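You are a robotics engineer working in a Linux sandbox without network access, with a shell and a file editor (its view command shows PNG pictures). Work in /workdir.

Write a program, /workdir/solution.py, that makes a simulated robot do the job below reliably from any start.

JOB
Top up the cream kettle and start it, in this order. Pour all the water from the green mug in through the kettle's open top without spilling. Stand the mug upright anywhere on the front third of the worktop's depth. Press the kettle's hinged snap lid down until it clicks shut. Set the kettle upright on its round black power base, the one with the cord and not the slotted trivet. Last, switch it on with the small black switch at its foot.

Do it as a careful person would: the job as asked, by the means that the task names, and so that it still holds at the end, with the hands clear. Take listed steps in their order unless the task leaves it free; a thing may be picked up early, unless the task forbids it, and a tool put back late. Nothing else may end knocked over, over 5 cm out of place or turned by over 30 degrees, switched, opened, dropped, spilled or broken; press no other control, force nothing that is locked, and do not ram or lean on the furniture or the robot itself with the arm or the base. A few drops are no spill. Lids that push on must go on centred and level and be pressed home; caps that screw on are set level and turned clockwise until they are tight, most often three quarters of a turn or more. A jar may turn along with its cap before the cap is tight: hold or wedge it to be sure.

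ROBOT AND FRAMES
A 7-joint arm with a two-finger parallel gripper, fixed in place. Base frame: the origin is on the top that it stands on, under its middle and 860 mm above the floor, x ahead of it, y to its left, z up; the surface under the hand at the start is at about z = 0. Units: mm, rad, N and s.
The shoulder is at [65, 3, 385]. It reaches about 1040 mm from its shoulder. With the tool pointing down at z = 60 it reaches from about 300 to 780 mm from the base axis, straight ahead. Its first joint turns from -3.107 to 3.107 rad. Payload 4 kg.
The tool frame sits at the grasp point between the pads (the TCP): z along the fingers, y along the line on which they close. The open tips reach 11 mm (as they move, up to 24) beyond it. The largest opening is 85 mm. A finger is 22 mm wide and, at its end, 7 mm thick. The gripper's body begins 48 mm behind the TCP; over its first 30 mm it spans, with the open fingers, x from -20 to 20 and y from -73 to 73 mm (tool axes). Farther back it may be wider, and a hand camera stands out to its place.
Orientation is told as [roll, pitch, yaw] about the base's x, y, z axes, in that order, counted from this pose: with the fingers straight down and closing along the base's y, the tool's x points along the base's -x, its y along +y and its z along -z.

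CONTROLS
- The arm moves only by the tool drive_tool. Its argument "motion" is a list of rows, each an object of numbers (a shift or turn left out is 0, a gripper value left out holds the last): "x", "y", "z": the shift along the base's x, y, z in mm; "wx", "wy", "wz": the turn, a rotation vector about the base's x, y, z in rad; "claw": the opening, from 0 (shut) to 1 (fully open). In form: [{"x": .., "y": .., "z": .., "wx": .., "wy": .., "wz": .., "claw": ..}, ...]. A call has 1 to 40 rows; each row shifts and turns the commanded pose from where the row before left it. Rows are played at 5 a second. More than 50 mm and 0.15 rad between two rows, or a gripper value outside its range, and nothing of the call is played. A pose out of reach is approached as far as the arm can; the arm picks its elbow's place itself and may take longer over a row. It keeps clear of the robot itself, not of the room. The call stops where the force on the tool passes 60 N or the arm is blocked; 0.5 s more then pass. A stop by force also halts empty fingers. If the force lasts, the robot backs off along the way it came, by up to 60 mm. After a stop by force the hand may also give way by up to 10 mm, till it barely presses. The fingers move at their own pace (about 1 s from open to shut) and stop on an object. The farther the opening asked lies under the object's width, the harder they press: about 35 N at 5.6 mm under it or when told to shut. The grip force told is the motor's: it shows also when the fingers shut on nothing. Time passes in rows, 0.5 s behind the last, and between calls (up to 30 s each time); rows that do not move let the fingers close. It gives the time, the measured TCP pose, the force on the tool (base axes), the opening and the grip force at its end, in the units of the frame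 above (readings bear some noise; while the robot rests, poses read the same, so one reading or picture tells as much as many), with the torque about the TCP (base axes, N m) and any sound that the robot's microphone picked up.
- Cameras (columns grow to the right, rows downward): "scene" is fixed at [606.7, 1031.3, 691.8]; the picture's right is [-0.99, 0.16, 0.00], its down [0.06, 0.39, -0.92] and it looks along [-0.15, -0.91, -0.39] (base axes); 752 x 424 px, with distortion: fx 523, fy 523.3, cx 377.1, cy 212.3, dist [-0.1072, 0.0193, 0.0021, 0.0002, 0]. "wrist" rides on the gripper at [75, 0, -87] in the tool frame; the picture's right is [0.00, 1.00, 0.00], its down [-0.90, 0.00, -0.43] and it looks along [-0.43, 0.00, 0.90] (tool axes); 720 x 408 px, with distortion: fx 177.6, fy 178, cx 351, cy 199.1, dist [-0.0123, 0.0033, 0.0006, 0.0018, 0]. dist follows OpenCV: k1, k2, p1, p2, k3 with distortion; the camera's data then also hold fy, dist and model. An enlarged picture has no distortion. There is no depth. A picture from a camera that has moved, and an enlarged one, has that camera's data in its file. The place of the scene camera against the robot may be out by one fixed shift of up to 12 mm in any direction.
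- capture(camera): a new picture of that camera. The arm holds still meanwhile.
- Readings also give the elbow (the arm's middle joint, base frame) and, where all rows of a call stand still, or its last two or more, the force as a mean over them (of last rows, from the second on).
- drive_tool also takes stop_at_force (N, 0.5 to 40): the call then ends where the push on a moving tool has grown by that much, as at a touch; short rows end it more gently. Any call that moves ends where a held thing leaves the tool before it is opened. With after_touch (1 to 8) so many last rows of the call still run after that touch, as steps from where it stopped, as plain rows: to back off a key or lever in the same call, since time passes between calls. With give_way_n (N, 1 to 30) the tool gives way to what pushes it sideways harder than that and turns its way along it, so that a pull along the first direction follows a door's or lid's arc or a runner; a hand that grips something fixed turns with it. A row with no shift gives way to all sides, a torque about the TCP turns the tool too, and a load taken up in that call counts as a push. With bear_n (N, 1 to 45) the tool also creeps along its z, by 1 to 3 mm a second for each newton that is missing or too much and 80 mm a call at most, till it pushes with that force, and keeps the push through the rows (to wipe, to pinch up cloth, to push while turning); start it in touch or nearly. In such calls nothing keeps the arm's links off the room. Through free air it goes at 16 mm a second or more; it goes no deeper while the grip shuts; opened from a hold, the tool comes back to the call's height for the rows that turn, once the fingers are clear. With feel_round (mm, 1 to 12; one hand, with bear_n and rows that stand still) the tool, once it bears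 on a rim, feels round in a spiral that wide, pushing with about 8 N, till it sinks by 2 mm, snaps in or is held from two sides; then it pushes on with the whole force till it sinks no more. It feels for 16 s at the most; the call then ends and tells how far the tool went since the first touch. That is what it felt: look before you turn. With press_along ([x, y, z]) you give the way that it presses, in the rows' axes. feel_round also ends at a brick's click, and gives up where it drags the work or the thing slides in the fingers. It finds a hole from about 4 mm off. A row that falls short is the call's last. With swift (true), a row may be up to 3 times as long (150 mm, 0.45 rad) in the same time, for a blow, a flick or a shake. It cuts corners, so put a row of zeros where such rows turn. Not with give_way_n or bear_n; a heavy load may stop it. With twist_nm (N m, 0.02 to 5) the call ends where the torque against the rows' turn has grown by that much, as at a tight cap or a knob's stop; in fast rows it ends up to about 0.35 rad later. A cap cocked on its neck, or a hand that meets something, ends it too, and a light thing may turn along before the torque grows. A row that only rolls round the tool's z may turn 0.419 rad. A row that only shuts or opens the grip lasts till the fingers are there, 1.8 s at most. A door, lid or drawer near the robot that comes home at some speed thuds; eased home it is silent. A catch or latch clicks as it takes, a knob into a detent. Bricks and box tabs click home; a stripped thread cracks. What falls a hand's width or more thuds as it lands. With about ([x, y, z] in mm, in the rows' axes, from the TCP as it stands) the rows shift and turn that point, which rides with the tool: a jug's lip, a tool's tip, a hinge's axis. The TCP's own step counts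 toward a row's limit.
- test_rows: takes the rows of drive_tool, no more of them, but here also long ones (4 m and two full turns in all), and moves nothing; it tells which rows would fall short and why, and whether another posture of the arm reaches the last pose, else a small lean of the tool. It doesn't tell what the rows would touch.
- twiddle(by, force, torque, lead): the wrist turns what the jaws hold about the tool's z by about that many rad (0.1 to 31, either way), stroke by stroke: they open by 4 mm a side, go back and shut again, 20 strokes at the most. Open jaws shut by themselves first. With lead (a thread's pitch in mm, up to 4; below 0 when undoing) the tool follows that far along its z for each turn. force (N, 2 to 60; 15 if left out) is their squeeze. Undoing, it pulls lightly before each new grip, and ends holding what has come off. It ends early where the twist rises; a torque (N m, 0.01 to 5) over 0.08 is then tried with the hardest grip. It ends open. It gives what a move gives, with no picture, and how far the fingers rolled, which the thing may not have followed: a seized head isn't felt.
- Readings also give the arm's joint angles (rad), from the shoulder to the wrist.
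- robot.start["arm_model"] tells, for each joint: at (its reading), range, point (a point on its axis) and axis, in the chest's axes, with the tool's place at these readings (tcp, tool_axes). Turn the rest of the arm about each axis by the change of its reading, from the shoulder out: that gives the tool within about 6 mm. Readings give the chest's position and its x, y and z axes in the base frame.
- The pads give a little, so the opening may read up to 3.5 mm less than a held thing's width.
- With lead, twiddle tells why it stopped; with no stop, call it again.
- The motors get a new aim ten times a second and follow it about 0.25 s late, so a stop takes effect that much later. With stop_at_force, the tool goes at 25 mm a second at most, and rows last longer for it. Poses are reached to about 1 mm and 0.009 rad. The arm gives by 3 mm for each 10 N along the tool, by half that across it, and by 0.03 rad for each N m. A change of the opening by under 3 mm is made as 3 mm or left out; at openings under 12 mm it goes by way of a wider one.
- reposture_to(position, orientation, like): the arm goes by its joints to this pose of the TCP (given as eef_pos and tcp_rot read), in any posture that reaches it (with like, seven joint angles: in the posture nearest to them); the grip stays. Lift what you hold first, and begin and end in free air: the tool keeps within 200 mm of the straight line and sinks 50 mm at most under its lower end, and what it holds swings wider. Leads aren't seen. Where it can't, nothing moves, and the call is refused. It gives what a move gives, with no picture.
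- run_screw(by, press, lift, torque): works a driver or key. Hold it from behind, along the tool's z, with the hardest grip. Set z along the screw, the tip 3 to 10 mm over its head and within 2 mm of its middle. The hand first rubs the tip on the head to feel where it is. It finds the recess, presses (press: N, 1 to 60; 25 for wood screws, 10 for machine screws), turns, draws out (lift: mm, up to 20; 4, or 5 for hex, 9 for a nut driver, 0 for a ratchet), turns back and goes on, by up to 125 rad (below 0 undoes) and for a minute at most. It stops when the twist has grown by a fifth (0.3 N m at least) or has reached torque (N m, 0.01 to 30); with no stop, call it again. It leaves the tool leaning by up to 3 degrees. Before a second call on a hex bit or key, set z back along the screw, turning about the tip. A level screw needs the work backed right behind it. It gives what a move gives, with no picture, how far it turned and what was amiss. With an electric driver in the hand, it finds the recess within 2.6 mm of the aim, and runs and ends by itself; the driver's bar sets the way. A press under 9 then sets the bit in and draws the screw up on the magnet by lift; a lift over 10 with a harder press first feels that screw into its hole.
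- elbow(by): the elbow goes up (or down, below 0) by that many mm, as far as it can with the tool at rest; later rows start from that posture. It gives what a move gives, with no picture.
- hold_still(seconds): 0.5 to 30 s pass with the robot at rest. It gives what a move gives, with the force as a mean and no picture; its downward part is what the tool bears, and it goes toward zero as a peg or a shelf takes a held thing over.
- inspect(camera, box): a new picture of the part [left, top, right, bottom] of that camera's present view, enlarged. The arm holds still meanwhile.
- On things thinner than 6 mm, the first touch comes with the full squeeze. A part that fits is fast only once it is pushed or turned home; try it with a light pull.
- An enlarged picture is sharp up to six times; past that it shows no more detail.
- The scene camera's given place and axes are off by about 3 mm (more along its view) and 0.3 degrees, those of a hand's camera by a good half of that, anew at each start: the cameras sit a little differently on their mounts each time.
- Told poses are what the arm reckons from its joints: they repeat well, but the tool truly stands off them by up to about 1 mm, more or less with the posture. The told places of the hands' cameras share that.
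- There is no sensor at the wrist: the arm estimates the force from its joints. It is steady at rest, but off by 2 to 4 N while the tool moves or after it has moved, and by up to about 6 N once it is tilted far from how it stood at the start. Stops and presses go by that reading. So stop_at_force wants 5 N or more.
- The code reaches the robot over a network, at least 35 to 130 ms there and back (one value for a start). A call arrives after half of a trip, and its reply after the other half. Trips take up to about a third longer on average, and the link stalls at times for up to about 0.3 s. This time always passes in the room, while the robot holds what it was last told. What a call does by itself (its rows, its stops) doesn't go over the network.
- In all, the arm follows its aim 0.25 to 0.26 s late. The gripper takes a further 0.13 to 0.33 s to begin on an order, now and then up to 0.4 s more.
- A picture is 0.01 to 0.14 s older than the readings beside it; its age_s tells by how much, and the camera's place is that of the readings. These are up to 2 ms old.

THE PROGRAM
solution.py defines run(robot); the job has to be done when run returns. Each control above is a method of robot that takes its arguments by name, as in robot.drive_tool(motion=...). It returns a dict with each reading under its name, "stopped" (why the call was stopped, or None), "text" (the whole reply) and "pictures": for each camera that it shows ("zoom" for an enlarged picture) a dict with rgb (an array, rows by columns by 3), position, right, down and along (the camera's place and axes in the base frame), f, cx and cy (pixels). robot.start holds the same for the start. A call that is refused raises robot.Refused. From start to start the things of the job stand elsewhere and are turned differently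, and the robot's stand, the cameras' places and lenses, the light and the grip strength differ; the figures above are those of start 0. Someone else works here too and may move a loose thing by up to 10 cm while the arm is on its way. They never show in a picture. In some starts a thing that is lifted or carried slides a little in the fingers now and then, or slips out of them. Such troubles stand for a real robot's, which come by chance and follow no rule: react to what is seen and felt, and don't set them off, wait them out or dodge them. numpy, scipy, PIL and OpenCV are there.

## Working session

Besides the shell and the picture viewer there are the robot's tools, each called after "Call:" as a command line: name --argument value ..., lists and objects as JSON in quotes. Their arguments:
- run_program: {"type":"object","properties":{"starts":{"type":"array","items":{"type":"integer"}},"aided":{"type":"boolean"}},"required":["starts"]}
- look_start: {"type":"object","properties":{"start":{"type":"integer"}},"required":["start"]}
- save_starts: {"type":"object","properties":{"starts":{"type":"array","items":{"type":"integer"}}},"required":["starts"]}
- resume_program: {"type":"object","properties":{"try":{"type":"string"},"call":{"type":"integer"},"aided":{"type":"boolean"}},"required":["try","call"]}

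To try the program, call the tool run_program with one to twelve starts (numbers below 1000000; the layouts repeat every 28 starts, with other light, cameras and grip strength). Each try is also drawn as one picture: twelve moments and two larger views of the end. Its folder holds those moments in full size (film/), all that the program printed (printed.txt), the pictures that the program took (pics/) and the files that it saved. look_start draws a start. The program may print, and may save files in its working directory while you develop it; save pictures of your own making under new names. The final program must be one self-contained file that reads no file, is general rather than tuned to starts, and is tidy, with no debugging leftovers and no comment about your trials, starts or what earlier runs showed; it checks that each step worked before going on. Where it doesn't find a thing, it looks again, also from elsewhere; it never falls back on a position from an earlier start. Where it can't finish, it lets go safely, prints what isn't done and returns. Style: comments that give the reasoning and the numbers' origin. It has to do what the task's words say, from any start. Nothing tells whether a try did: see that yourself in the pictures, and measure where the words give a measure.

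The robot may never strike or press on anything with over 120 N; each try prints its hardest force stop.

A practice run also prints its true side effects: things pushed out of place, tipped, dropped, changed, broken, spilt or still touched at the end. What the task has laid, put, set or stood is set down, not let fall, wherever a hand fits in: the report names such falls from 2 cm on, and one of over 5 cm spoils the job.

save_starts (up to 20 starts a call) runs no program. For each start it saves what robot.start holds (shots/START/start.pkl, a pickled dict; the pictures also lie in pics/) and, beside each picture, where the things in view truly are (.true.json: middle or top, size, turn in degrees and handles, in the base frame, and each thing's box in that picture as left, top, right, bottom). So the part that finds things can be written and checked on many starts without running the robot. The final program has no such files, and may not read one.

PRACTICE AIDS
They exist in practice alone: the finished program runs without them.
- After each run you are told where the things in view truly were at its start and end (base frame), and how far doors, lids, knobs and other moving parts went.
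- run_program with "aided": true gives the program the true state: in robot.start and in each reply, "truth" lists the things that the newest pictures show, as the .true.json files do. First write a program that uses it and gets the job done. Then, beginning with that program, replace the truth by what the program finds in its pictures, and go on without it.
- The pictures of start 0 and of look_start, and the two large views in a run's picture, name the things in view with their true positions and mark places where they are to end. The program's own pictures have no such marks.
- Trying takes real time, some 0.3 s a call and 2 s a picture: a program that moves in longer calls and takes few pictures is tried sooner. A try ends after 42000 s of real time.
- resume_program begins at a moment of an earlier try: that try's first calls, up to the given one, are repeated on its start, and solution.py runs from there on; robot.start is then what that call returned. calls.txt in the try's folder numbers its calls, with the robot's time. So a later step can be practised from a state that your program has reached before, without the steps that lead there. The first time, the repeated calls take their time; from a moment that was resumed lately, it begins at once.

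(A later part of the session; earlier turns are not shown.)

View /workdir/runs/020_start28/film.png

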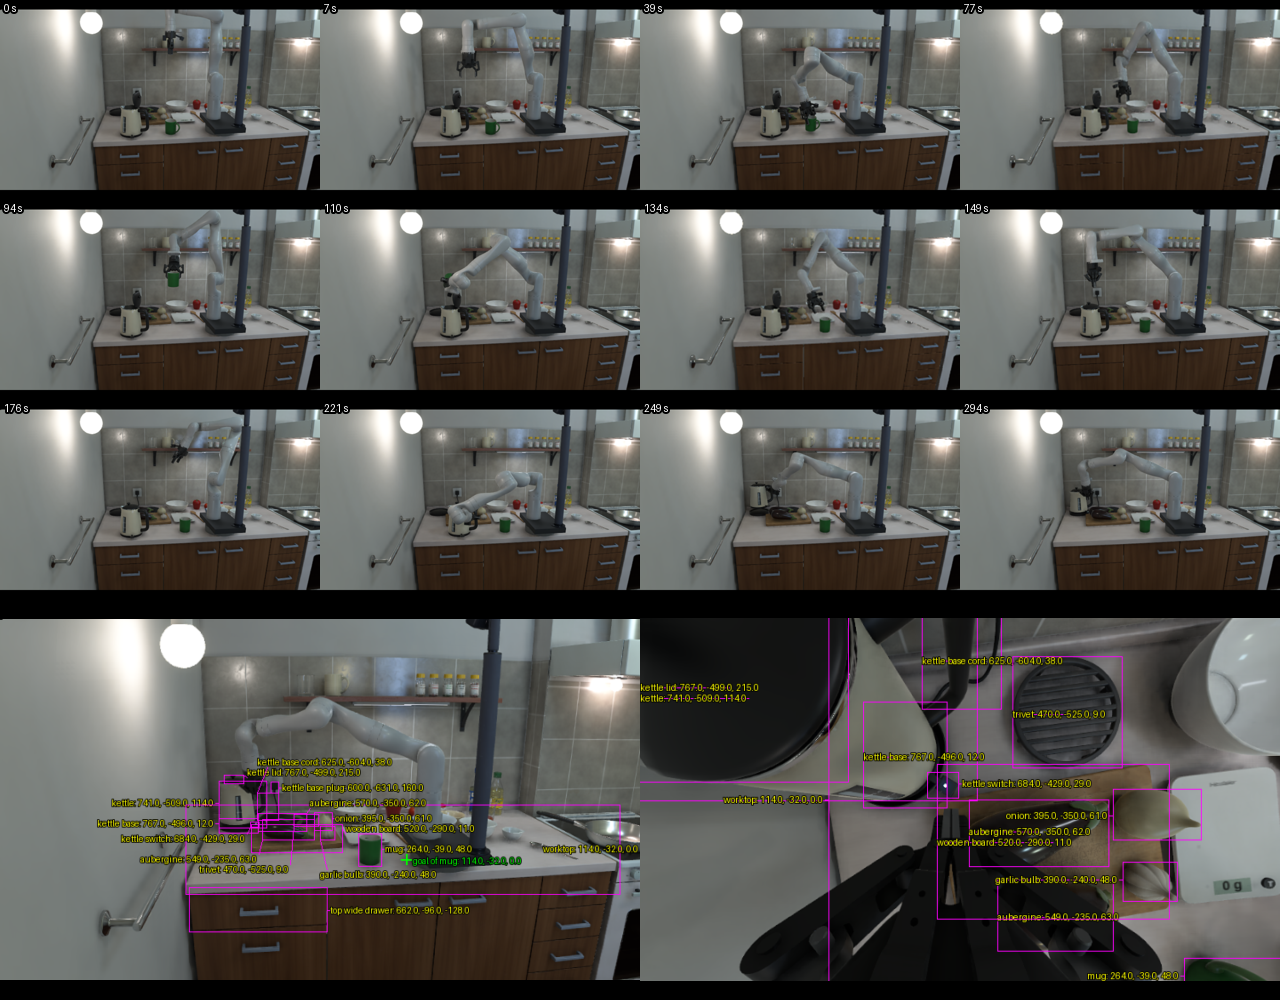

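Call:
run_program --starts '[517,510,522,530,511,515,508,513,516,519,520,521]' --aided true

```text
start 517: the program ran to its end; ended at 430 s after 252 calls; force stops 0; side effects: aubergine was pushed out of place; picture: runs/021_start517/film.png
truly, at the start (base frame, mm): mug middle [404.0, -25.0, 48.0], turned 145.0 degrees; kettle middle [808.0, -6.0, 98.0], turned -36.0 degrees; worktop top [165.0, -32.0, 0.0], turned 180.0 degrees; kettle lid middle [826.0, -18.0, 256.0], turned to 81.9 degrees (shut 0.0, open 82.0); kettle base top [699.0, -537.0, 17.0], turned 10.0 degrees; kettle switch middle [771.0, -98.0, 22.0], turned to -0.0 degrees (shut 0.0, open 14.0); mug middle [360.0, -560.0, 628.0], turned 155.0 degrees; tumbler middle [500.0, -560.0, 626.0], turned 180.0 degrees
truly, at the end (base frame, mm): mug middle [379.0, -28.0, 48.0], turned -159.0 degrees; kettle middle [585.0, -66.0, 98.0], turned 33.0 degrees; worktop top [165.0, -32.0, 0.0], turned 180.0 degrees; kettle lid middle [561.0, -81.0, 202.0], turned to 2.9 degrees (shut 0.0, open 82.0); kettle base top [677.0, -540.0, 17.0], turned 20.0 degrees; kettle switch middle [657.0, -134.0, 22.0], turned to 0.0 degrees (shut 0.0, open 14.0); tumbler middle [500.0, -560.0, 626.0], turned 180.0 degrees; mug middle [360.0, -560.0, 628.0], turned 155.0 degrees; aubergine middle [620.0, -350.0, 62.0], turned -168.0 degrees; kettle base plug middle [650.0, -631.0, 160.0], turned 180.0 degrees
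truly, parts that move: kettle lid turns from 0 (shut) to 82 (open) degrees: 81.9 at the start, -0 to 81.9 on the way, 2.9 at the end; kettle switch turns from 0 (shut) to 14 (open) degrees: -0 at the start, -0 to -0 on the way, 0 at the end; top wide drawer slides from 0 (shut) to 380 (open) mm: 0 at the start, 0 to 0 on the way, 0 at the end; kitchen scale tare button slides from 0 (shut) to 2 (open) mm: -0 at the start, -0 to -0 on the way, -0 at the end
Trying to set the kettle on its base: a move was stopped: stopped in row 5: the held thing left the tool; the commanded pose is now the measured one.
Trying to set the kettle on its base: a move was stopped: stopped in row 12: the held thing left the tool; the commanded pose is now the measured one.
Trying to set the kettle on its base: a move was stopped: stopped in row 6: the force on the tool changed by as much as was asked; the commanded pose now lies on the row's line, as far along as the tool got.
Trying to set the kettle on its base: there is no clear way to take the kettle.
Trying to set the kettle on its base: there is no clear way to take the kettle.
Trying to set the kettle on its base: there is no clear way to take the kettle.
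Not done: set the kettle on its base; switch it on
calls 252 real 1633 cpu 57

start 510: the program ran to its end; ended at 241 s after 131 calls; force stops 0; side effects: none; picture: runs/021_start510/film.png
truly, at the start (base frame, mm): mug middle [370.0, 28.0, 48.0], turned -172.0 degrees; kettle middle [669.0, -25.0, 98.0], turned -161.0 degrees; worktop top [115.0, -32.0, 0.0], turned 180.0 degrees; kettle lid middle [649.0, -33.0, 256.0], turned to 81.9 degrees (shut 0.0, open 82.0); kettle base top [784.0, -538.0, 17.0], turned 102.0 degrees; kettle switch middle [615.0, 58.0, 22.0], turned to -0.0 degrees (shut 0.0, open 14.0)
truly, at the end (base frame, mm): mug middle [248.0, -33.0, 48.0], turned -130.0 degrees; kettle middle [759.0, -547.0, 114.0], turned -164.0 degrees; worktop top [115.0, -32.0, 0.0], turned 180.0 degrees; kettle lid middle [786.0, -540.0, 215.0], turned to -0.0 degrees (shut 0.0, open 82.0); kettle switch middle [711.0, -461.0, 29.0], turned to 14.0 degrees (shut 0.0, open 14.0); aubergine middle [570.0, -350.0, 62.0], turned -168.0 degrees; kettle base cord middle [633.0, -548.0, 51.0]; kettle base plug middle [600.0, -631.0, 160.0], turned 180.0 degrees; kettle base middle [784.0, -538.0, 12.0], turned 82.0 degrees; aubergine middle [549.0, -235.0, 63.0], turned 172.0 degrees; wooden board middle [520.0, -290.0, 11.0], turned -177.0 degrees; trivet middle [470.0, -525.0, 9.0], turned 180.0 degrees; onion middle [395.0, -350.0, 61.0], turned -180.0 degrees; garlic bulb middle [390.0, -240.0, 48.0], turned -180.0 degrees; top wide drawer middle [663.0, -96.0, -128.0], slid to 0.0 (shut 0.0, open 380.0)
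truly, parts that move: kettle lid turns from 0 (shut) to 82 (open) degrees: 81.9 at the start, -0 to 81.9 on the way, -0 at the end; kettle switch turns from 0 (shut) to 14 (open) degrees: -0 at the start, -0 to 14 on the way, 14 at the end; kitchen scale tare button slides from 0 (shut) to 2 (open) mm: -0 at the start, -0 to -0 on the way, -0 at the end; top wide drawer slides from 0 (shut) to 380 (open) mm: 0 at the start, 0 to 0 on the way, 0 at the end
Done.
calls 131 real 1297 cpu 33

start 522: the program ran to its end; ended at 415 s after 225 calls; force stops 0; side effects: none; picture: runs/021_start522/film.png
truly, at the start (base frame, mm): mug middle [419.0, -43.0, 48.0], turned 65.0 degrees; kettle middle [687.0, 4.0, 98.0], turned -56.0 degrees; worktop top [114.0, -32.0, 0.0], turned 180.0 degrees; kettle lid middle [700.0, -14.0, 256.0], turned to 81.9 degrees (shut 0.0, open 82.0); kettle switch middle [620.0, -70.0, 22.0], turned to -0.0 degrees (shut 0.0, open 14.0); mug middle [310.0, -560.0, 628.0], turned 155.0 degrees; tumbler middle [450.0, -560.0, 626.0], turned 180.0 degrees
truly, at the end (base frame, mm): mug middle [306.0, -15.0, 48.0], turned 19.0 degrees; kettle middle [791.0, -493.0, 114.0], turned -164.0 degrees; worktop top [114.0, -32.0, 0.0], turned 180.0 degrees; kettle lid middle [818.0, -486.0, 215.0], turned to -0.0 degrees (shut 0.0, open 82.0); kettle switch middle [742.0, -408.0, 29.0], turned to 14.0 degrees (shut 0.0, open 14.0); aubergine middle [569.0, -350.0, 62.0], turned -168.0 degrees; kettle base middle [817.0, -483.0, 12.0], turned -178.0 degrees; aubergine middle [549.0, -235.0, 63.0], turned 172.0 degrees; wooden board middle [520.0, -290.0, 11.0], turned -177.0 degrees; kettle base cord middle [685.0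, -606.0, 51.0]; kettle base plug middle [600.0, -631.0, 160.0], turned 180.0 degrees; trivet middle [470.0, -525.0, 9.0], turned 180.0 degrees; onion middle [395.0, -350.0, 61.0], turned 180.0 degrees; garlic bulb middle [390.0, -240.0, 48.0], turned 180.0 degrees; top wide drawer middle [662.0, -96.0, -128.0], slid to 0.0 (shut 0.0, open 380.0)
truly, parts that move: kettle lid turns from 0 (shut) to 82 (open) degrees: 81.9 at the start, -0 to 81.9 on the way, -0 at the end; kettle switch turns from 0 (shut) to 14 (open) degrees: -0 at the start, -0 to 14 on the way, 14 at the end; top wide drawer slides from 0 (shut) to 380 (open) mm: 0 at the start, 0 to 0 on the way, 0 at the end; kitchen scale tare button slides from 0 (shut) to 2 (open) mm: -0 at the start, -0 to -0 on the way, -0 at the end
Trying to pour the water: the mug has slid in the fingers.
Trying to set the kettle on its base: a move was stopped: stopped in row 11: the arm was blocked; the commanded pose is now the measured one.
Trying to set the kettle on its base: a move was stopped: stopped in row 9: the arm was blocked; the commanded pose is now the measured one.
Done.
calls 225 real 1604 cpu 38

start 530: the program ran to its end; ended at 553 s after 302 calls; force stops 0; side effects: none; picture: runs/021_start530/film.png
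truly, at the start (base frame, mm): mug middle [376.0, -53.0, 48.0], turned 99.0 degrees; kettle middle [794.0, 6.0, 98.0], turned -9.0 degrees; worktop top [114.0, -32.0, 0.0], turned -180.0 degrees; kettle lid middle [816.0, 3.0, 256.0], turned to 81.9 degrees (shut 0.0, open 82.0); kettle base top [767.0, -496.0, 17.0], turned -180.0 degrees; kettle switch middle [802.0, -93.0, 22.0], turned to -0.0 degrees (shut 0.0, open 14.0); tumbler middle [450.0, -560.0, 626.0], turned 180.0 degrees; mug middle [310.0, -560.0, 628.0], turned 155.0 degrees; onion middle [395.0, -350.0, 61.0], turned -180.0 degrees; garlic bulb middle [390.0, -240.0, 48.0], turned -180.0 degrees
truly, at the end (base frame, mm): mug middle [378.0, -6.0, 48.0], turned 94.0 degrees; kettle middle [735.0, -509.0, 114.0], turned -165.0 degrees; kettle lid middle [762.0, -502.0, 218.0], turned to 2.9 degrees (shut 0.0, open 82.0); kettle switch middle [688.0, -422.0, 29.0], turned to 14.0 degrees (shut 0.0, open 14.0); aubergine middle [570.0, -350.0, 62.0], turned -168.0 degrees; kettle base middle [767.0, -496.0, 12.0], turned 160.0 degrees; kettle base plug middle [600.0, -631.0, 160.0], turned -180.0 degrees; aubergine middle [549.0, -235.0, 63.0], turned 172.0 degrees; kettle base cord middle [625.0, -604.0, 38.0]; wooden board middle [520.0, -290.0, 11.0], turned -177.0 degrees; trivet middle [470.0, -525.0, 9.0], turned -180.0 degrees; onion middle [395.0, -350.0, 61.0], turned -180.0 degrees; garlic bulb middle [390.0, -240.0, 48.0], turned -180.0 degrees; top wide drawer middle [662.0, -96.0, -128.0], slid to 0.0 (shut 0.0, open 380.0)
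truly, parts that move: kettle lid turns from 0 (shut) to 82 (open) degrees: 81.9 at the start, -0 to 81.9 on the way, 2.9 at the end; kettle switch turns from 0 (shut) to 14 (open) degrees: -0 at the start, -0 to 14 on the way, 14 at the end; top wide drawer slides from 0 (shut) to 380 (open) mm: 0 at the start, 0 to 0 on the way, 0 at the end; kitchen scale tare button slides from 0 (shut) to 2 (open) mm: -0 at the start, -0 to -0 on the way, -0 at the end
Trying to pour the water: the mug was not tipped far enough to be empty.
Trying to set the kettle on its base: a move was stopped: stopped in row 8: the held thing left the tool; the commanded pose is now the measured one.
Trying to set the kettle on its base: a move was stopped: stopped in row 13: the held thing left the tool; the commanded pose is now the measured one.
Trying to set the kettle on its base: there is no clear way to reach the base.
Done.
calls 302 real 1718 cpu 68

start 511: the program ran to its end; ended at 525 s after 233 calls; force stops 0; side effects: none; picture: runs/021_start511/film.png
truly, at the start (base frame, mm): mug middle [314.0, 203.0, 48.0], turned -106.0 degrees; kettle middle [468.0, 484.0, 98.0], turned 136.0 degrees; kettle lid middle [452.0, 499.0, 256.0], turned to 81.9 degrees (shut 0.0, open 82.0); kettle base top [858.0, 156.0, 17.0], turned -135.0 degrees; kettle switch middle [517.0, 571.0, 22.0], turned to -0.0 degrees (shut 0.0, open 14.0)
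truly, at the end (base frame, mm): mug middle [307.0, 213.0, 48.0], turned -5.0 degrees; kettle middle [844.0, 132.0, 114.0], turned -127.0 degrees; kettle lid middle [861.0, 154.0, 215.0], turned to -0.0 degrees (shut 0.0, open 82.0); kettle switch middle [753.0, 171.0, 29.0], turned to 14.0 degrees (shut 0.0, open 14.0); aubergine middle [615.0, 120.0, 62.0], turned -123.0 degrees; kettle base middle [858.0, 156.0, 12.0], turned -155.0 degrees; aubergine middle [519.0, 187.0, 63.0], turned -143.0 degrees; wooden board middle [537.0, 127.0, 11.0], turned -132.0 degrees; kettle base plug middle [835.0, -57.0, 160.0], turned -135.0 degrees; kettle base cord middle [834.0, -20.0, 38.0]; trivet middle [668.0, -74.0, 9.0], turned -135.0 degrees; onion middle [491.0, -3.0, 61.0], turned -135.0 degrees; garlic bulb middle [410.0, 71.0, 48.0], turned -135.0 degrees
truly, parts that move: kettle lid turns from 0 (shut) to 82 (open) degrees: 81.9 at the start, -0 to 81.9 on the way, -0 at the end; kettle switch turns from 0 (shut) to 14 (open) degrees: -0 at the start, -0 to 14 on the way, 14 at the end; top wide drawer slides from 0 (shut) to 380 (open) mm: 0 at the start, 0 to 0 on the way, 0 at the end; kitchen scale tare button slides from 0 (shut) to 2 (open) mm: -0 at the start, -0 to -0 on the way, -0 at the end
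Trying to pour the water: there is no clear way to pour.
Trying to set the kettle on its base: there is no clear route for the arm.
Done.
calls 233 real 1604 cpu 150

start 515: the program ran to its end; ended at 245 s after 132 calls; force stops 0; side effects: none; picture: runs/021_start515/film.png
truly, at the start (base frame, mm): mug middle [373.0, -10.0, 48.0], turned -76.0 degrees; kettle middle [581.0, 7.0, 98.0], turned -111.0 degrees; kettle lid middle [573.0, -13.0, 256.0], turned to 81.9 degrees (shut 0.0, open 82.0); kettle base top [717.0, -496.0, 17.0], turned 180.0 degrees; kettle switch middle [482.0, 20.0, 22.0], turned to -0.0 degrees (shut 0.0, open 14.0)
truly, at the end (base frame, mm): mug middle [233.0, -38.0, 48.0], turned -91.0 degrees; kettle middle [691.0, -507.0, 114.0], turned -164.0 degrees; kettle lid middle [718.0, -500.0, 215.0], turned to -0.0 degrees (shut 0.0, open 82.0); kettle switch middle [643.0, -422.0, 29.0], turned to 14.0 degrees (shut 0.0, open 14.0); aubergine middle [519.0, -350.0, 62.0], turned -168.0 degrees; kettle base middle [717.0, -496.0, 12.0], turned 160.0 degrees; aubergine middle [499.0, -235.0, 63.0], turned 172.0 degrees; wooden board middle [470.0, -290.0, 11.0], turned -177.0 degrees; kettle base plug middle [550.0, -631.0, 160.0], turned 180.0 degrees; kettle base cord middle [575.0, -604.0, 38.0]; trivet middle [420.0, -525.0, 9.0], turned 180.0 degrees; onion middle [345.0, -350.0, 61.0], turned 180.0 degrees; garlic bulb middle [340.0, -240.0, 48.0], turned 180.0 degrees; top wide drawer middle [612.0, -96.0, -128.0], slid to 0.0 (shut 0.0, open 380.0)
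truly, parts that move: kettle lid turns from 0 (shut) to 82 (open) degrees: 81.9 at the start, -0 to 81.9 on the way, -0 at the end; kettle switch turns from 0 (shut) to 14 (open) degrees: -0 at the start, -0 to 14 on the way, 14 at the end; top wide drawer slides from 0 (shut) to 380 (open) mm: 0 at the start, 0 to 0 on the way, 0 at the end; kitchen scale tare button slides from 0 (shut) to 2 (open) mm: -0 at the start, -0 to -0 on the way, -0 at the end
Done.
calls 132 real 1247 cpu 23

start 508: the program ran to its end; ended at 398 s after 209 calls; force stops 0; side effects: none; picture: runs/021_start508/film.png
truly, at the start (base frame, mm): mug middle [320.0, -89.0, 48.0], turned 179.0 degrees; kettle middle [557.0, 2.0, 98.0], turned 4.0 degrees; kettle lid middle [579.0, 4.0, 256.0], turned to 81.9 degrees (shut 0.0, open 82.0); kettle base top [717.0, -496.0, 17.0], turned 180.0 degrees; kettle switch middle [589.0, -92.0, 22.0], turned to -0.0 degrees (shut 0.0, open 14.0); mug middle [260.0, -560.0, 628.0], turned 155.0 degrees; tumbler middle [400.0, -560.0, 626.0], turned 180.0 degrees
truly, at the end (base frame, mm): mug middle [223.0, -24.0, 48.0], turned -164.0 degrees; kettle middle [691.0, -501.0, 114.0], turned -173.0 degrees; kettle lid middle [719.0, -498.0, 215.0], turned to -0.0 degrees (shut 0.0, open 82.0); kettle switch middle [656.0, -409.0, 29.0], turned to 14.0 degrees (shut 0.0, open 14.0); aubergine middle [519.0, -350.0, 62.0], turned -168.0 degrees; kettle base middle [717.0, -496.0, 12.0], turned 160.0 degrees; aubergine middle [499.0, -235.0, 63.0], turned 172.0 degrees; wooden board middle [470.0, -290.0, 11.0], turned -177.0 degrees; kettle base plug middle [550.0, -631.0, 160.0], turned 180.0 degrees; kettle base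 cord middle [575.0, -604.0, 38.0]; trivet middle [420.0, -525.0, 9.0], turned 180.0 degrees; onion middle [345.0, -350.0, 61.0], turned 180.0 degrees; garlic bulb middle [340.0, -240.0, 48.0], turned 180.0 degrees; top wide drawer middle [612.0, -96.0, -128.0], slid to 0.0 (shut 0.0, open 380.0)
truly, parts that move: kettle lid turns from 0 (shut) to 82 (open) degrees: 81.9 at the start, -0 to 81.9 on the way, -0 at the end; kettle switch turns from 0 (shut) to 14 (open) degrees: -0 at the start, -0 to 14 on the way, 14 at the end; kitchen scale tare button slides from 0 (shut) to 2 (open) mm: -0 at the start, -0 to -0 on the way, -0 at the end; top wide drawer slides from 0 (shut) to 380 (open) mm: 0 at the start, 0 to 0 on the way, 0 at the end
Trying to pour the water: the mug has slid in the fingers.
Trying to pour the water: there is no clear way to pour.
Done.
calls 209 real 1482 cpu 66

start 513: the program ran to its end; ended at 226 s after 130 calls; force stops 0; side effects: none; picture: runs/021_start513/film.png
truly, at the start (base frame, mm): mug middle [338.0, -34.0, 48.0], turned -164.0 degrees; kettle middle [551.0, -17.0, 98.0], turned -105.0 degrees; worktop top [114.0, -32.0, 0.0], turned -180.0 degrees; kettle lid middle [546.0, -39.0, 256.0], turned to 81.9 degrees (shut 0.0, open 82.0); kettle base top [767.0, -496.0, 17.0], turned -180.0 degrees; kettle switch middle [451.0, -16.0, 22.0], turned to -0.0 degrees (shut 0.0, open 14.0)
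truly, at the end (base frame, mm): mug middle [211.0, -21.0, 48.0], turned -178.0 degrees; kettle middle [739.0, -505.0, 114.0], turned -169.0 degrees; worktop top [114.0, -32.0, 0.0], turned -180.0 degrees; kettle lid middle [767.0, -500.0, 215.0], turned to -0.0 degrees (shut 0.0, open 82.0); kettle switch middle [698.0, -416.0, 29.0], turned to 14.0 degrees (shut 0.0, open 14.0); aubergine middle [570.0, -350.0, 62.0], turned -168.0 degrees; kettle base middle [767.0, -496.0, 12.0], turned 160.0 degrees; aubergine middle [549.0, -235.0, 63.0], turned 172.0 degrees; kettle base plug middle [600.0, -631.0, 160.0], turned -180.0 degrees; kettle base cord middle [625.0, -604.0, 38.0]; wooden board middle [520.0, -290.0, 11.0], turned -177.0 degrees; trivet middle [470.0, -525.0, 9.0], turned -180.0 degrees; onion middle [395.0, -350.0, 61.0], turned -180.0 degrees; garlic bulb middle [390.0, -240.0, 48.0], turned -180.0 degrees; top wide drawer middle [662.0, -96.0, -128.0], slid to 0.0 (shut 0.0, open 380.0)
truly, parts that move: kettle lid turns from 0 (shut) to 82 (open) degrees: 81.9 at the start, -0 to 81.9 on the way, -0 at the end; kettle switch turns from 0 (shut) to 14 (open) degrees: -0 at the start, -0 to 14 on the way, 14 at the end; top wide drawer slides from 0 (shut) to 380 (open) mm: 0 at the start, 0 to 0 on the way, 0 at the end; kitchen scale tare button slides from 0 (shut) to 2 (open) mm: -0 at the start, -0 to -0 on the way, -0 at the end
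Done.
calls 130 real 1198 cpu 16

start 516: the program ran to its end; ended at 200 s after 114 calls; force stops 0; side effects: none; picture: runs/021_start516/film.png
truly, at the start (base frame, mm): mug middle [297.0, 53.0, 48.0], turned -103.0 degrees; kettle middle [650.0, -21.0, 98.0], turned 164.0 degrees; kettle lid middle [629.0, -16.0, 256.0], turned to 81.9 degrees (shut 0.0, open 82.0); kettle base top [717.0, -496.0, 17.0], turned 180.0 degrees; kettle switch middle [654.0, 78.0, 22.0], turned to -0.0 degrees (shut 0.0, open 14.0); tumbler middle [400.0, -560.0, 626.0], turned 180.0 degrees; mug middle [260.0, -560.0, 628.0], turned 155.0 degrees
truly, at the end (base frame, mm): mug middle [293.0, -36.0, 48.0], turned -96.0 degrees; kettle middle [691.0, -489.0, 114.0], turned 168.0 degrees; kettle lid middle [718.0, -496.0, 215.0], turned to -0.0 degrees (shut 0.0, open 82.0); kettle switch middle [688.0, -391.0, 29.0], turned to 14.0 degrees (shut 0.0, open 14.0); aubergine middle [519.0, -350.0, 62.0], turned -168.0 degrees; kettle base middle [717.0, -496.0, 12.0], turned 160.0 degrees; aubergine middle [499.0, -235.0, 63.0], turned 172.0 degrees; wooden board middle [470.0, -290.0, 11.0], turned -177.0 degrees; kettle base plug middle [550.0, -631.0, 160.0], turned 180.0 degrees; kettle base cord middle [575.0, -604.0, 38.0]; trivet middle [420.0, -525.0, 9.0], turned 180.0 degrees; onion middle [345.0, -350.0, 61.0], turned 180.0 degrees; garlic bulb middle [340.0, -240.0, 48.0], turned 180.0 degrees; top wide drawer middle [612.0, -96.0, -128.0], slid to 0.0 (shut 0.0, open 380.0)
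truly, parts that move: kettle lid turns from 0 (shut) to 82 (open) degrees: 81.9 at the start, -0 to 81.9 on the way, -0 at the end; kettle switch turns from 0 (shut) to 14 (open) degrees: -0 at the start, -0 to 14 on the way, 14 at the end; top wide drawer slides from 0 (shut) to 380 (open) mm: 0 at the start, 0 to 0 on the way, 0 at the end; kitchen scale tare button slides from 0 (shut) to 2 (open) mm: -0 at the start, -0 to -0 on the way, -0 at the end
Done.
calls 114 real 1260 cpu 18

start 519: the program ran to its end; ended at 263 s after 137 calls; force stops 0; side effects: none; picture: runs/021_start519/film.png
truly, at the start (base frame, mm): mug middle [398.0, -1.0, 48.0], turned -101.0 degrees; kettle middle [625.0, -12.0, 98.0], turned -7.0 degrees; worktop top [114.0, -32.0, 0.0], turned 180.0 degrees; kettle lid middle [647.0, -14.0, 256.0], turned to 81.9 degrees (shut 0.0, open 82.0); kettle base top [767.0, -496.0, 17.0], turned 180.0 degrees; kettle switch middle [637.0, -111.0, 22.0], turned to -0.0 degrees (shut 0.0, open 14.0)
truly, at the end (base frame, mm): mug middle [213.0, -33.0, 48.0], turned -133.0 degrees; kettle middle [739.0, -496.0, 114.0], turned -177.0 degrees; kettle lid middle [767.0, -494.0, 215.0], turned to -0.0 degrees (shut 0.0, open 82.0); kettle switch middle [710.0, -402.0, 29.0], turned to 14.0 degrees (shut 0.0, open 14.0); aubergine middle [569.0, -350.0, 62.0], turned -168.0 degrees; kettle base middle [767.0, -496.0, 12.0], turned 160.0 degrees; aubergine middle [549.0, -235.0, 63.0], turned 172.0 degrees; kettle base plug middle [600.0, -631.0, 160.0], turned 180.0 degrees; wooden board middle [520.0, -290.0, 11.0], turned -177.0 degrees; kettle base cord middle [625.0, -604.0, 38.0]; trivet middle [470.0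, -525.0, 9.0], turned 180.0 degrees; onion middle [395.0, -350.0, 61.0], turned 180.0 degrees; garlic bulb middle [390.0, -240.0, 48.0], turned 180.0 degrees; top wide drawer middle [662.0, -96.0, -128.0], slid to 0.0 (shut 0.0, open 380.0)
truly, parts that move: kettle lid turns from 0 (shut) to 82 (open) degrees: 81.9 at the start, -0 to 81.9 on the way, -0 at the end; kettle switch turns from 0 (shut) to 14 (open) degrees: -0 at the start, -0 to 14 on the way, 14 at the end; top wide drawer slides from 0 (shut) to 380 (open) mm: 0 at the start, 0 to 0 on the way, 0 at the end; kitchen scale tare button slides from 0 (shut) to 2 (open) mm: -0 at the start, -0 to -0 on the way, -0 at the end
Done.
calls 137 real 1244 cpu 30

start 520: the program ran to its end; ended at 248 s after 130 calls; force stops 0; side effects: none; picture: runs/021_start520/film.png
truly, at the start (base frame, mm): mug middle [305.0, 18.0, 48.0], turned -47.0 degrees; kettle middle [573.0, 8.0, 98.0], turned -7.0 degrees; kettle lid middle [595.0, 6.0, 256.0], turned to 81.9 degrees (shut 0.0, open 82.0); kettle base top [717.0, -496.0, 17.0], turned 180.0 degrees; kettle switch middle [586.0, -91.0, 22.0], turned to -0.0 degrees (shut 0.0, open 14.0)
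truly, at the end (base frame, mm): mug middle [270.0, -35.0, 48.0], turned -61.0 degrees; kettle middle [689.0, -500.0, 114.0], turned -173.0 degrees; kettle lid middle [717.0, -497.0, 215.0], turned to -0.0 degrees (shut 0.0, open 82.0); kettle switch middle [653.0, -408.0, 29.0], turned to 14.0 degrees (shut 0.0, open 14.0); aubergine middle [519.0, -350.0, 62.0], turned -168.0 degrees; kettle base middle [717.0, -496.0, 12.0], turned 160.0 degrees; aubergine middle [499.0, -235.0, 63.0], turned 172.0 degrees; wooden board middle [470.0, -290.0, 11.0], turned -177.0 degrees; kettle base plug middle [550.0, -631.0, 160.0], turned 180.0 degrees; kettle base cord middle [575.0, -604.0, 38.0]; trivet middle [420.0, -525.0, 9.0], turned 180.0 degrees; onion middle [345.0, -350.0, 61.0], turned 180.0 degrees; garlic bulb middle [340.0, -240.0, 48.0], turned 180.0 degrees; top wide drawer middle [612.0, -96.0, -128.0], slid to 0.0 (shut 0.0, open 380.0)
truly, parts that move: kettle lid turns from 0 (shut) to 82 (open) degrees: 81.9 at the start, -0 to 81.9 on the way, -0 at the end; kettle switch turns from 0 (shut) to 14 (open) degrees: -0 at the start, -0 to 14 on the way, 14 at the end; top wide drawer slides from 0 (shut) to 380 (open) mm: 0 at the start, 0 to 0 on the way, 0 at the end; kitchen scale tare button slides from 0 (shut) to 2 (open) mm: -0 at the start, -0 to -0 on the way, -0 at the end
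Done.
calls 130 real 1343 cpu 27

start 521: the program ran to its end; ended at 215 s after 119 calls; force stops 0; side effects: none; picture: runs/021_start521/film.png
truly, at the start (base frame, mm): mug middle [426.0, 13.0, 48.0], turned 118.0 degrees; kettle middle [732.0, 41.0, 98.0], turned -178.0 degrees; worktop top [114.0, -32.0, 0.0], turned 180.0 degrees; kettle lid middle [710.0, 40.0, 256.0], turned to 81.9 degrees (shut 0.0, open 82.0); kettle base top [767.0, -496.0, 17.0], turned 180.0 degrees; kettle switch middle [705.0, 137.0, 22.0], turned to -0.0 degrees (shut 0.0, open 14.0)
truly, at the end (base frame, mm): mug middle [374.0, -1.0, 48.0], turned 93.0 degrees; kettle middle [740.0, -501.0, 114.0], turned -175.0 degrees; worktop top [114.0, -32.0, 0.0], turned 180.0 degrees; kettle lid middle [768.0, -499.0, 215.0], turned to -0.0 degrees (shut 0.0, open 82.0); kettle switch middle [709.0, -407.0, 29.0], turned to 14.0 degrees (shut 0.0, open 14.0); aubergine middle [569.0, -350.0, 62.0], turned -168.0 degrees; kettle base middle [767.0, -496.0, 12.0], turned 160.0 degrees; aubergine middle [549.0, -235.0, 63.0], turned 172.0 degrees; kettle base plug middle [600.0, -631.0, 160.0], turned 180.0 degrees; wooden board middle [520.0, -290.0, 11.0], turned -177.0 degrees; kettle base cord middle [625.0, -604.0, 38.0]; trivet middle [470.0, -525.0, 9.0], turned 180.0 degrees; onion middle [395.0, -350.0, 61.0], turned 180.0 degrees; garlic bulb middle [390.0, -240.0, 48.0], turned 180.0 degrees; top wide drawer middle [662.0, -96.0, -128.0], slid to 0.0 (shut 0.0, open 380.0)
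truly, parts that move: kettle lid turns from 0 (shut) to 82 (open) degrees: 81.9 at the start, -0 to 81.9 on the way, -0 at the end; kettle switch turns from 0 (shut) to 14 (open) degrees: -0 at the start, -0 to 14 on the way, 14 at the end; top wide drawer slides from 0 (shut) to 380 (open) mm: 0 at the start, 0 to 0 on the way, 0 at the end; kitchen scale tare button slides from 0 (shut) to 2 (open) mm: -0 at the start, -0 to -0 on the way, -0 at the end
Done.
calls 119 real 1265 cpu 19
```

```bash
cd /workdir; awk '/find_base/{f=1} f' runs/021_start517/spy.txt | grep -v "^    plan\|LOOK" | cut -c1-230 | head -90
```

```text
    find base at [ 703 -536    0] chg - ERR [4 1 0] [0 0 0] q 0.32 [244 190] 0.5s lid 0
    find base at [ 702 -540    0] chg [-1 -4  0] [0 0 0] ERR [ 3 -3  0] [0 0 0] q 0.33 [281 190] 0.1s lid 0
  93 come_to drive 172.1 [736  26 329] F [0 0 1] w 46.0 0   
    find kettle at [784  14   0] chg [0 0 0] [0 0 0] ERR [1 1 0] [0 0 0] q 0.53 [488 819] 0.1s lid 0
  96 grasp drive 173.6 [735  25 328] F [0 0 2] w 46.0 0   
  97 grasp drive 177.7 [767  22 244] F [0 1 2] w 46.0 0   
  98 shift drive 179.3 [767  22 244] F [ 0 -1  1] w 22.4 40   [(kettle, [[809, -5, 98], -36, 0])]
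  99 shift drive 180.6 [736  24 250] F [1 1 1] w 0.0 32 stopped in row 5: the held thing left the tool; the commande  [(kettle, [[800, -5, 98], -38, 0]), (lid, 3)]
    TROUBLE a move was stopped: stopped in row 5: the held thing left the tool; the commanded pose is now the measured one
  100 free_hand drive 183.9 [706  30 355] F [1 0 1] w 0.0 32   
  105 view drive 194.1 [ 666 -100  506] F [0 0 2] w 85.2 0   
    room [-0.5 -1.5 -0.3]
    find kettle at [774  17   0] chg [-10   4   0] [ 0  0 -2] ERR [-1  3  0] [0 0 0] q 0.52 [663 820] 0.1s lid 0
    find base at [ 703 -537    0] chg [0 3 0] [0 0 0] ERR [4 0 0] [0 0 0] q 0.33 [244 190] 0.1s lid 0
    find base at [ 703 -539    0] chg [ 1 -3  0] [0 0 0] ERR [ 4 -2  0] [0 0 0] q 0.30 [280 190] 0.1s lid 0
  123 come_to drive 216.0 [726  30 328] F [0 0 1] w 46.4 0   
    find kettle at [775  15   0] chg [ 2 -2  0] [0 0 0] ERR [1 1 0] [0 0 0] q 0.51 [490 821] 0.1s lid 0
  126 grasp drive 218.1 [728  29 329] F [0 0 0] w 46.4 0   
  127 grasp drive 222.2 [758  24 243] F [0 2 2] w 46.4 0   
  128 shift drive 223.6 [758  23 243] F [ 0 -1  2] w 23.7 40   [(kettle, [[800, -4, 98], -38, 0])]
  129 shift drive 226.3 [665  25 251] F [1 1 1] w 0.0 31 stopped in row 12: the held thing left the tool; the command  [(kettle, [[727, -7, 98], -42, 0])]
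    TROUBLE a move was stopped: stopped in row 12: the held thing left the tool; the commanded pose is now the measured one
  130 free_hand drive 229.4 [637  40 356] F [0 1 0] w 0.0 30   
  133 view drive 235.7 [528 -44 506] F [1 0 0] w 85.2 0   
    room [ 1.  -1.5 -0.3]
    find kettle at [704  15   0] chg [-71  -1   0] [ 0  0 -4] ERR [1 0 0] [0 0 0] q 0.47 [739 846] 3.3s lid 0
    find base at [ 702 -538    0] chg [-2  1  0] [0 0 0] ERR [ 3 -1  0] [0 0 0] q 0.34 [246 190] 0.1s lid 0
    find base at [ 703 -539    0] chg [ 1 -1  0] [0 0 0] ERR [ 4 -2  0] [0 0 0] q 0.33 [281 190] 0.1s lid 0
  149 come_to drive 258.2 [760 -35 272] F [0 0 0] w 46.4 0   
    find kettle at [704  14   0] chg [ 0 -1  0] [0 0 0] ERR [ 0 -1  0] [0 0 0] q 0.42 [714 851] 0.1s lid 0
  152 grasp drive 259.7 [760 -36 271] F [-1 -1  0] w 46.4 0   
  153 grasp drive 263.9 [776 -52 183] F [0 0 2] w 46.4 0   
  154 shift drive 265.4 [777 -52 183] F [0 1 1] w 23.7 40   
  155 shift drive 267.6 [747 -74 191] F [ 1  0 -5] w 23.7 40   [(kettle, [[714, -20, 102], -59, 2])]
  156 shift drive 269.1 [747 -74 185] F [ 2 -2 -2] w 23.7 40   [(kettle, [[714, -17, 99], -60, 0])]
  157 shift drive 270.9 [747 -74 184] F [0 1 0] w 46.4 0   [(kettle, [[714, -17, 98], -60, 0])]
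  158 let_go drive 275.1 [735 -54 270] F [0 1 0] w 46.4 0   
    find kettle at [698  10   0] chg [-1 -1  0] [0 0 0] ERR [0 0 0] [0 0 0] q 0.41 [699 869] 0.1s lid 0
    find kettle at [698  10   0] chg [1 0 0] [0 0 0] ERR [ 1 -1  0] [0 0 0] q 0.34 [2265  871] 0.1s lid 0
  169 grasp drive 288.4 [ 698 -136  166] F [2 0 2] w 46.4 0   
  170 grasp drive 292.6 [766 -95 122] F [2 0 2] w 46.4 0   
  171 seat_kett drive 293.9 [766 -94 122] F [1 2 1] w 24.1 38   [(kettle, [[714, -19, 98], -59, 0])]
  172 seat_kett drive 296.9 [766 -96 137] F [  1   0 -12] w 32.0 34   [(kettle, [[711, -23, 106], -57, 6])]
  173 seat_kett drive 300.4 [766 -96 272] F [  1   0 -14] w 32.4 34   [(kettle, [[708, -26, 238], -55, 7])]
    in_hand kettle at [704   0 137] chg [-3  5  1] [ 5 -3  6] ERR [ 1  0 -1] [0 0 1] q 0.26 [2989  893] 0.1s tilt 8
  176 seat_kett drive 310.2 [ 576 -511  275] F [ -1   1 -12] w 33.5 30   [(kettle, [[669, -509, 246], 170, 9])]
  177 look captu [(kettle, [[669, -510, 245], 169, 9])]
  178 look captu [(kettle, [[670, -510, 245], 169, 9])]
    in_hand kettle at [ 696 -498  143] chg [ 2 12  0] [ 7  0 -5] ERR [-3  3 -3] [0 1 1] q 0.20 [2926  375] 2.0s tilt 10
  179 carry drive 315.2 [ 578 -542  197] F [ 0  5 -5] w 32.8 31   [(kettle, [[674, -529, 174], 179, 3]), (base, [[697, -540, 17], 10])]
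  180 look captu [(kettle, [[674, -529, 174], 179, 4])]
  181 look captu [(kettle, [[674, -528, 174], 179, 3])]
    in_hand kettle at [ 708 -532   75] chg [-2  9 -2] [1 1 4] ERR [-3 -3 -4] [0 1 0] q 0.19 [3006  200] 1.9s tilt 2
    watch base at [ 703 -539    0] chg [0 0 0] [0 0 0] ERR [6 1 0] [0 0 0] q 0.09 [ 17 130] 0.4s
  182 carry drive 319.4 [ 579 -542  172] F [-1  4  0] w 31.2 32   [(kettle, [[676, -527, 150], 180, 4]), (base, [[677, -540, 17], 20])]
  183 set_down drive 321.3 [ 588 -542  165] F [-2  6 -1] w 29.6 32 stopped in row 6: the force on the tool changed by as much a  [(kettle, [[685, -522, 145], -177, 4])]
    TROUBLE a move was stopped: stopped in row 6: the force on the tool changed by as much as was asked; the commanded pose now lies on the row's line, as far along as the tool got
  184 look captu [(kettle, [[685, -522, 144], -177, 4])]
  185 look captu [(kettle, [[684, -522, 145], -177, 4])]
    in_hand kettle at [ 716 -526   43] chg [-7 13 -7] [-1  4  6] ERR [-7 -4 -6] [-1  3  0] q 0.15 [2826  109] 2.1s tilt 2
    watch base at [ 703 -539    0] chg [0 0 0] [0 0 0] ERR [26  1  0] [0 0 0] q 0.01 [14 89] 0.4s
  186 put_down drive 332.6 [635 -43 156] F [3 2 7] w 22.0 30   [(mug, [[379, -28, 48], -159, 0]), (kettle, [[571, -69, 111], 35, 8])]
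  187 look captu [(kettle, [[572, -69, 111], 35, 8])]
    in_hand kettle at None chg - ERR - q 0.07 [1209   29] 2.1s tilt None
    TROUBLE the kettle is not seen in the hand
  189 set_down drive 337.0 [653 -44 136] F [-3  4  4] w 22.4 30   [(kettle, [[583, -70, 101], 34, 3])]
  190 put_down drive 338.7 [654 -42 132] F [-1  1 -6] w 22.4 30 stopped in row 6: the force on the tool changed by as much a  [(kettle, [[584, -68, 99], 33, 1])]
  191 put_down drive 341.3 [654 -43 130] F [0 1 4] w 46.4 0   [(kettle, [[585, -66, 98], 33, 0])]
  192 put_down drive 343.3 [661 -36 122] F [-1  0  2] w 46.4 0   
  193 put_down drive 344.0 [662 -36 122] F [-1  0  2] w 46.4 0   
  194 let_go drive 348.2 [660  41 166] F [0 0 2] w 46.4 0   
  202 view drive 365.4 [668 -98 506] F [1 0 1] w 85.2 0   
    room [ 1.  -1.5 -0.3]
    find kettle at [557 -83   0] chg [-229  -55    0] [   0    0 -149] ERR [-2  1  0] [0 0 0] q 0.41 [ 659 1040] 2.7s lid 0
    watch base at [ 678 -539    0] chg [-25   0   0] [0 0 0] ERR [1 1 0] [0 0 0] q 0.11 [163 172] 0.4s
    find base at [ 679 -540    0] chg [ 1 -1  0] [0 0 0] ERR [2 0 0] [0 0 0] q 0.38 [249 180] 0.1s lid 0
    find base at [ 679 -542    0] chg [ 0 -2  0] [0 0 0] ERR [ 2 -2  0] [0 0 0] q 0.36 [339 180] 0.1s lid 0
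    TROUBLE there is no clear way to take the kettle
    room [ 1.  -1.5 -0.3]
    find kettle at [558 -84   0] chg [ 1 -2  0] [0 0 0] ERR [-1 -1  0] [0 0 0] q 0.39 [ 799 1030] 0.1s lid 0
    find base at [ 680 -540    0] chg [1 2 0] [0 0 0] ERR [3 0 0] [0 0 0] q 0.36 [245 181] 0.1s lid 0
    find base at [ 680 -541    0] chg [ 0 -1  0] [0 0 0] ERR [ 3 -1  0] [0 0 0] q 0.38 [250 180] 0.1s lid 0
    TROUBLE there is no clear way to take the kettle
    room [ 0.9  0.2 -0.2]
    find kettle at [558 -82   0] chg [0 3 0] [0 0 0] ERR [-1  1  0] [0 0 0] q 0.40 [ 722 1027] 0.1s lid 0
    find base at [ 680 -541    0] chg [0 0 0] [0 0 0] ERR [ 3 -1  0] [0 0 0] q 0.35 [252 179] 0.1s lid 0
    find base at [ 681 -542    0] chg [ 0 -1  0] [0 0 0] ERR [ 4 -2  0] [0 0 0] q 0.35 [250 179] 0.1s lid 0
    TROUBLE there is no clear way to take the kettle
```

```bash
cd /workdir && awk '/LOOK 4 /{f=1} f' runs/021_start530/spy.txt | grep -v "LOOK\|find base\|room\|plan make_r\|plan plan view" | cut -c1-200 | awk '/check_hold|in_hand mug|TROUBLE|kettle/' | head -100
```

```text
    in_hand mug at [380 -70 335] chg [0 0 0] [0 0 1] ERR [0 2 1] [0 0 2] q 0.30 [2105  452] 0.1s tilt 0
    in_hand mug at [758  43 335] chg [0 1 0] [0 0 0] ERR [0 2 1] [0 0 2] q 0.29 [2095  341] 0.1s tilt 0
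    in_hand mug at [759  95 250] chg [1 1 0] [ 1 -1  0] ERR [0 2 3] [ 2 -2  2] q 0.25 [2115   78] 0.1s tilt 46
    in_hand mug at [786  90 274] chg [ 26   1 -23] [-13  12 -13] ERR [-1  1  1] [1 1 0] q 0.30 [2337  310] 0.1s tilt 100
    TROUBLE the mug was not tipped far enough to be empty
  30 retreat drive 62.3 [756  43 402] F [ 1  0 -4] w 77.2 21   [(mug, [[749, 37, 379], 169, 12]), (kettle, [[795, 6, 98], -10, 0])]
    in_hand mug at [775  29 337] chg [-11   7  -5] [5 7 0] ERR [0 1 1] [ 0  0 -1] q 0.35 [2215  368] 0.1s tilt 12
    in_hand mug at [380 -22  14] chg [  1   1 -10] [ 0 -1  0] ERR [0 1 0] [0 1 0] q 0.35 [2269  136] 0.1s tilt 1
    find kettle at [766  12   0] chg [0 0 0] [ 0  0 -1] ERR [2 0 0] [0 0 0] q 0.34 [1375 1068] 0.2s lid 82
    in_hand mug at [380 -23 335] chg [ 0 -1  1] [-1  0  0] ERR [0 0 1] [0 0 0] q 0.35 [2105  459] 0.1s tilt 0
    in_hand mug at [757  42 333] chg [-1 -1 -2] [-1  0  0] ERR [0 0 2] [-2  0  4] q 0.35 [2080  335] 0.1s tilt 1
    in_hand mug at [758  95 248] chg [1 1 0] [0 0 0] ERR [0 2 1] [ 1 -3  3] q 0.33 [2085   64] 0.1s tilt 44
    in_hand mug at [758  93 296] chg [0 0 0] [0 2 1] ERR [0 1 1] [ 0 -2 -1] q 0.28 [2080  272] 0.1s tilt 114
    in_hand mug at [757  42 333] chg [-1  0  0] [ 0  0 -2] ERR [-1  0  1] [-1  1  1] q 0.36 [2090  352] 0.1s tilt 1
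    in_hand mug at [379 -23  25] chg [-1 -1  1] [0 0 0] ERR [1 1 1] [0 0 1] q 0.35 [2100  300] 0.1s tilt 0
    find kettle at [764  14   0] chg [-2  2  0] [0 0 0] ERR [0 2 0] [0 0 1] q 0.28 [359 132] 0.2s lid 82
    find kettle at [766  14   0] chg [2 0 0] [0 0 0] ERR [2 3 0] [0 0 0] q 0.36 [304  81] 0.1s lid 3
    find kettle at [766  14   0] chg [ 0 -1  0] [0 0 0] ERR [2 2 0] [0 0 0] q 0.40 [438 733] 0.1s lid 3
  100 shut_lid drive 194.7 [757  16 253] F [-2  0 -2] w 0.0 13 stopped in row 29: the force on the tool changed by as much  click [(kettle, [[796, 6, 98], -10, 0]), (lid, 0)]
    find kettle at [765  14   0] chg [0 0 0] [0 0 0] ERR [1 2 0] [0 0 0] q 0.40 [490 227] 0.1s lid 0
  125 shift drive 235.8 [746  13 243] F [ 1 -2  0] w 22.6 23   [(kettle, [[796, 6, 98], -11, 0])]
  126 shift drive 237.7 [715  20 250] F [1 1 0] w 0.0 18 stopped in row 8: the held thing left the tool; the commande  [(kettle, [[782, 9, 98], -15, 0]), (lid, 3)]
    TROUBLE a move was stopped: stopped in row 8: the held thing left the tool; the commanded pose is now the measured one
    find kettle at [750  20   0] chg [-15   6   0] [ 0  0 -5] ERR [-1  3  0] [0 0 0] q 0.44 [633   0] 0.1s lid 0
    find kettle at [752  18   0] chg [ 2 -2  0] [0 0 0] ERR [1 1 0] [0 0 0] q 0.42 [492 490] 0.1s lid 0
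  155 shift drive 282.1 [732  18 244] F [ 2 -2 -1] w 23.8 23   [(kettle, [[781, 9, 98], -15, 0])]
  156 shift drive 285.3 [634  16 252] F [0 0 3] w 0.0 18 stopped in row 13: the held thing left the tool; the command  [(kettle, [[691, -3, 98], -26, 0])]
    TROUBLE a move was stopped: stopped in row 13: the held thing left the tool; the commanded pose is now the measured one
    find kettle at [663  13   0] chg [-89  -5   0] [  0   0 -12] ERR [0 3 0] [0 0 0] q 0.42 [837 884] 2.6s lid 0
    find kettle at [663  11   0] chg [ 1 -2  0] [0 0 0] ERR [1 1 0] [0 0 0] q 0.34 [829 694] 0.1s lid 0
  185 shift drive 337.5 [706 -40 190] F [ 2  0 -7] w 23.8 23   [(kettle, [[651, -8, 102], -30, 2])]
  186 shift drive 338.9 [705 -40 184] F [ 3 -1 -5] w 23.8 23   [(kettle, [[647, -7, 98], -30, 0])]
    find kettle at [621   9   0] chg [0 0 0] [0 0 0] ERR [1 1 0] [0 0 1] q 0.32 [824 676] 0.1s lid 0
    find kettle at [621  10   0] chg [0 1 0] [0 0 0] ERR [1 2 0] [0 0 0] q 0.29 [2235  888] 0.1s lid 0
  202 seat_kett drive 366.0 [731 -48 122] F [-1 -1 -4] w 24.2 22   [(kettle, [[647, -8, 98], -30, 0])]
  203 seat_kett drive 369.1 [731 -49 136] F [  0  -1 -18] w 35.5 20   [(kettle, [[649, -3, 112], -35, 2])]
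  204 seat_kett drive 372.8 [731 -48 273] F [  1  -2 -18] w 37.8 19   [(kettle, [[649, -3, 252], -38, 7])]
    in_hand kettle at [613  16 156] chg [ 0  2 -5] [-5  3 -8] ERR [ 1  3 -1] [0 0 0] q 0.20 [3017 1060] 2.2s tilt 7
    plan plan seat_kettle None 0.0s
    TROUBLE there is no clear way to reach the base
    in_hand kettle at [614  15 156] chg [ 1 -1  0] [0 0 0] ERR [ 1  2 -1] [0 0 0] q 0.22 [3024 1064] 2.1s tilt 7
  209 put_down drive 380.5 [717 -53 153] F [  1  -2 -17] w 38.2 20   [(kettle, [[638, -7, 124], -38, 1])]
    in_hand kettle at [613  12  25] chg [-2 -1  0] [-1  1  0] ERR [ 0  1 -1] [0 0 0] q 0.16 [3045  876] 1.7s tilt 1
  212 set_down drive 384.7 [716 -55 141] F [  2  -4 -18] w 38.2 20   [(kettle, [[636, -9, 112], -38, 0])]
  213 put_down drive 388.0 [716 -56 127] F [  0  -2 -16] w 38.2 20 stopped in row 14: the force on the tool changed by as much   [(kettle, [[637, -10, 99], -38, 1])]
  214 put_down drive 389.1 [716 -54 126] F [ 0 -3 -9] w 51.9 0   [(kettle, [[638, -7, 98], -36, 0])]
    find kettle at [613  14   0] chg [1 3 0] [0 0 2] ERR [0 3 0] [0 0 0] q 0.50 [691 124] 0.1s lid 0
    find kettle at [614  12   0] chg [ 1 -2  0] [0 0 0] ERR [1 1 0] [0 0 0] q 0.39 [838 736] 0.1s lid 0
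  253 shift drive 454.5 [700 -75 189] F [ 0  0 -4] w 23.8 23   [(kettle, [[665, -17, 98], -60, 0])]
  254 shift drive 456.0 [701 -74 189] F [-2 -1  4] w 23.8 23   [(kettle, [[667, -17, 98], -60, 0])]
    find kettle at [652  11   0] chg [-1  1  0] [0 0 0] ERR [1 1 0] [0 0 1] q 0.39 [829 731] 0.1s lid 0
    find kettle at [652  11   0] chg [0 0 0] [0 0 0] ERR [0 0 0] [0 0 0] q 0.34 [2275  924] 0.1s lid 0
  269 seat_kett drive 482.9 [718 -94 122] F [ 0  0 -2] w 24.2 22   [(kettle, [[667, -18, 98], -60, 0])]
  270 seat_kett drive 486.3 [718 -97 137] F [  0  -2 -17] w 36.7 20   [(kettle, [[672, -16, 111], -65, 2])]
  271 seat_kett drive 489.8 [718 -94 273] F [  0  -1 -18] w 37.1 21   [(kettle, [[671, -12, 253], -66, 6])]
  272 look captu [(kettle, [[671, -13, 253], -66, 6])]
    in_hand kettle at [654  24 157] chg [ 8  6 -5] [ 0  2 -6] ERR [ 1  1 -1] [0 0 0] q 0.25 [3038  999] 0.8s tilt 5
    plan plan seat_kettle 1.39 0.0s
  274 seat_kett drive 498.5 [ 647 -527  275] F [ -1   0 -15] w 37.8 22   [(kettle, [[733, -512, 240], -175, 3])]
  275 look captu [(kettle, [[733, -512, 241], -175, 3])]
  276 look captu [(kettle, [[733, -513, 241], -175, 2])]
    in_hand kettle at [ 762 -509  141] chg [ -2 -10  -3] [ 0  1 -5] ERR [2 0 0] [0 0 0] q 0.22 [3122  748] 2.4s tilt 3
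  277 carry drive 504.6 [ 652 -529  198] F [ -1   0 -15] w 37.8 22   [(kettle, [[738, -506, 168], -170, 1])]
  278 look captu [(kettle, [[738, -506, 167], -170, 1])]
    in_hand kettle at [ 769 -499   70] chg [-4  3 -1] [1 1 0] ERR [ 1 -1  0] [0 0 0] q 0.22 [3199  775] 2.5s tilt 1
  280 carry drive 508.9 [ 651 -530  171] F [  0   2 -13] w 37.8 22   [(kettle, [[737, -507, 140], -170, 0])]
  281 set_down drive 510.4 [ 650 -530  159] F [  1   0 -13] w 37.8 22   [(kettle, [[736, -506, 129], -170, 0])]
  282 seat_kett drive 514.1 [ 649 -530  144] F [ 4 -1 -8] w 38.2 22 stopped in row 16: the force on the tool changed by as much   [(kettle, [[735, -508, 115], -171, 1])]
  283 seat_kett drive 515.9 [ 649 -529  145] F [ 0  3 -1] w 52.3 0   [(kettle, [[735, -508, 114], -168, 0])]
  284 seat_kett drive 519.3 [ 646 -529  135] F [0 2 1] w 52.6 0   [(kettle, [[735, -509, 114], -165, 0])]
    find kettle at [ 766 -500   17] chg [-1  1  0] [0 0 4] ERR [1 0 1] [0 0 0] q 0.33 [2430  713] 0.1s lid 0
    find kettle at [ 765 -500   17] chg [-1  0  0] [0 0 0] ERR [-1  0  1] [0 0 0] q 0.33 [980 216] 0.1s lid 0
```

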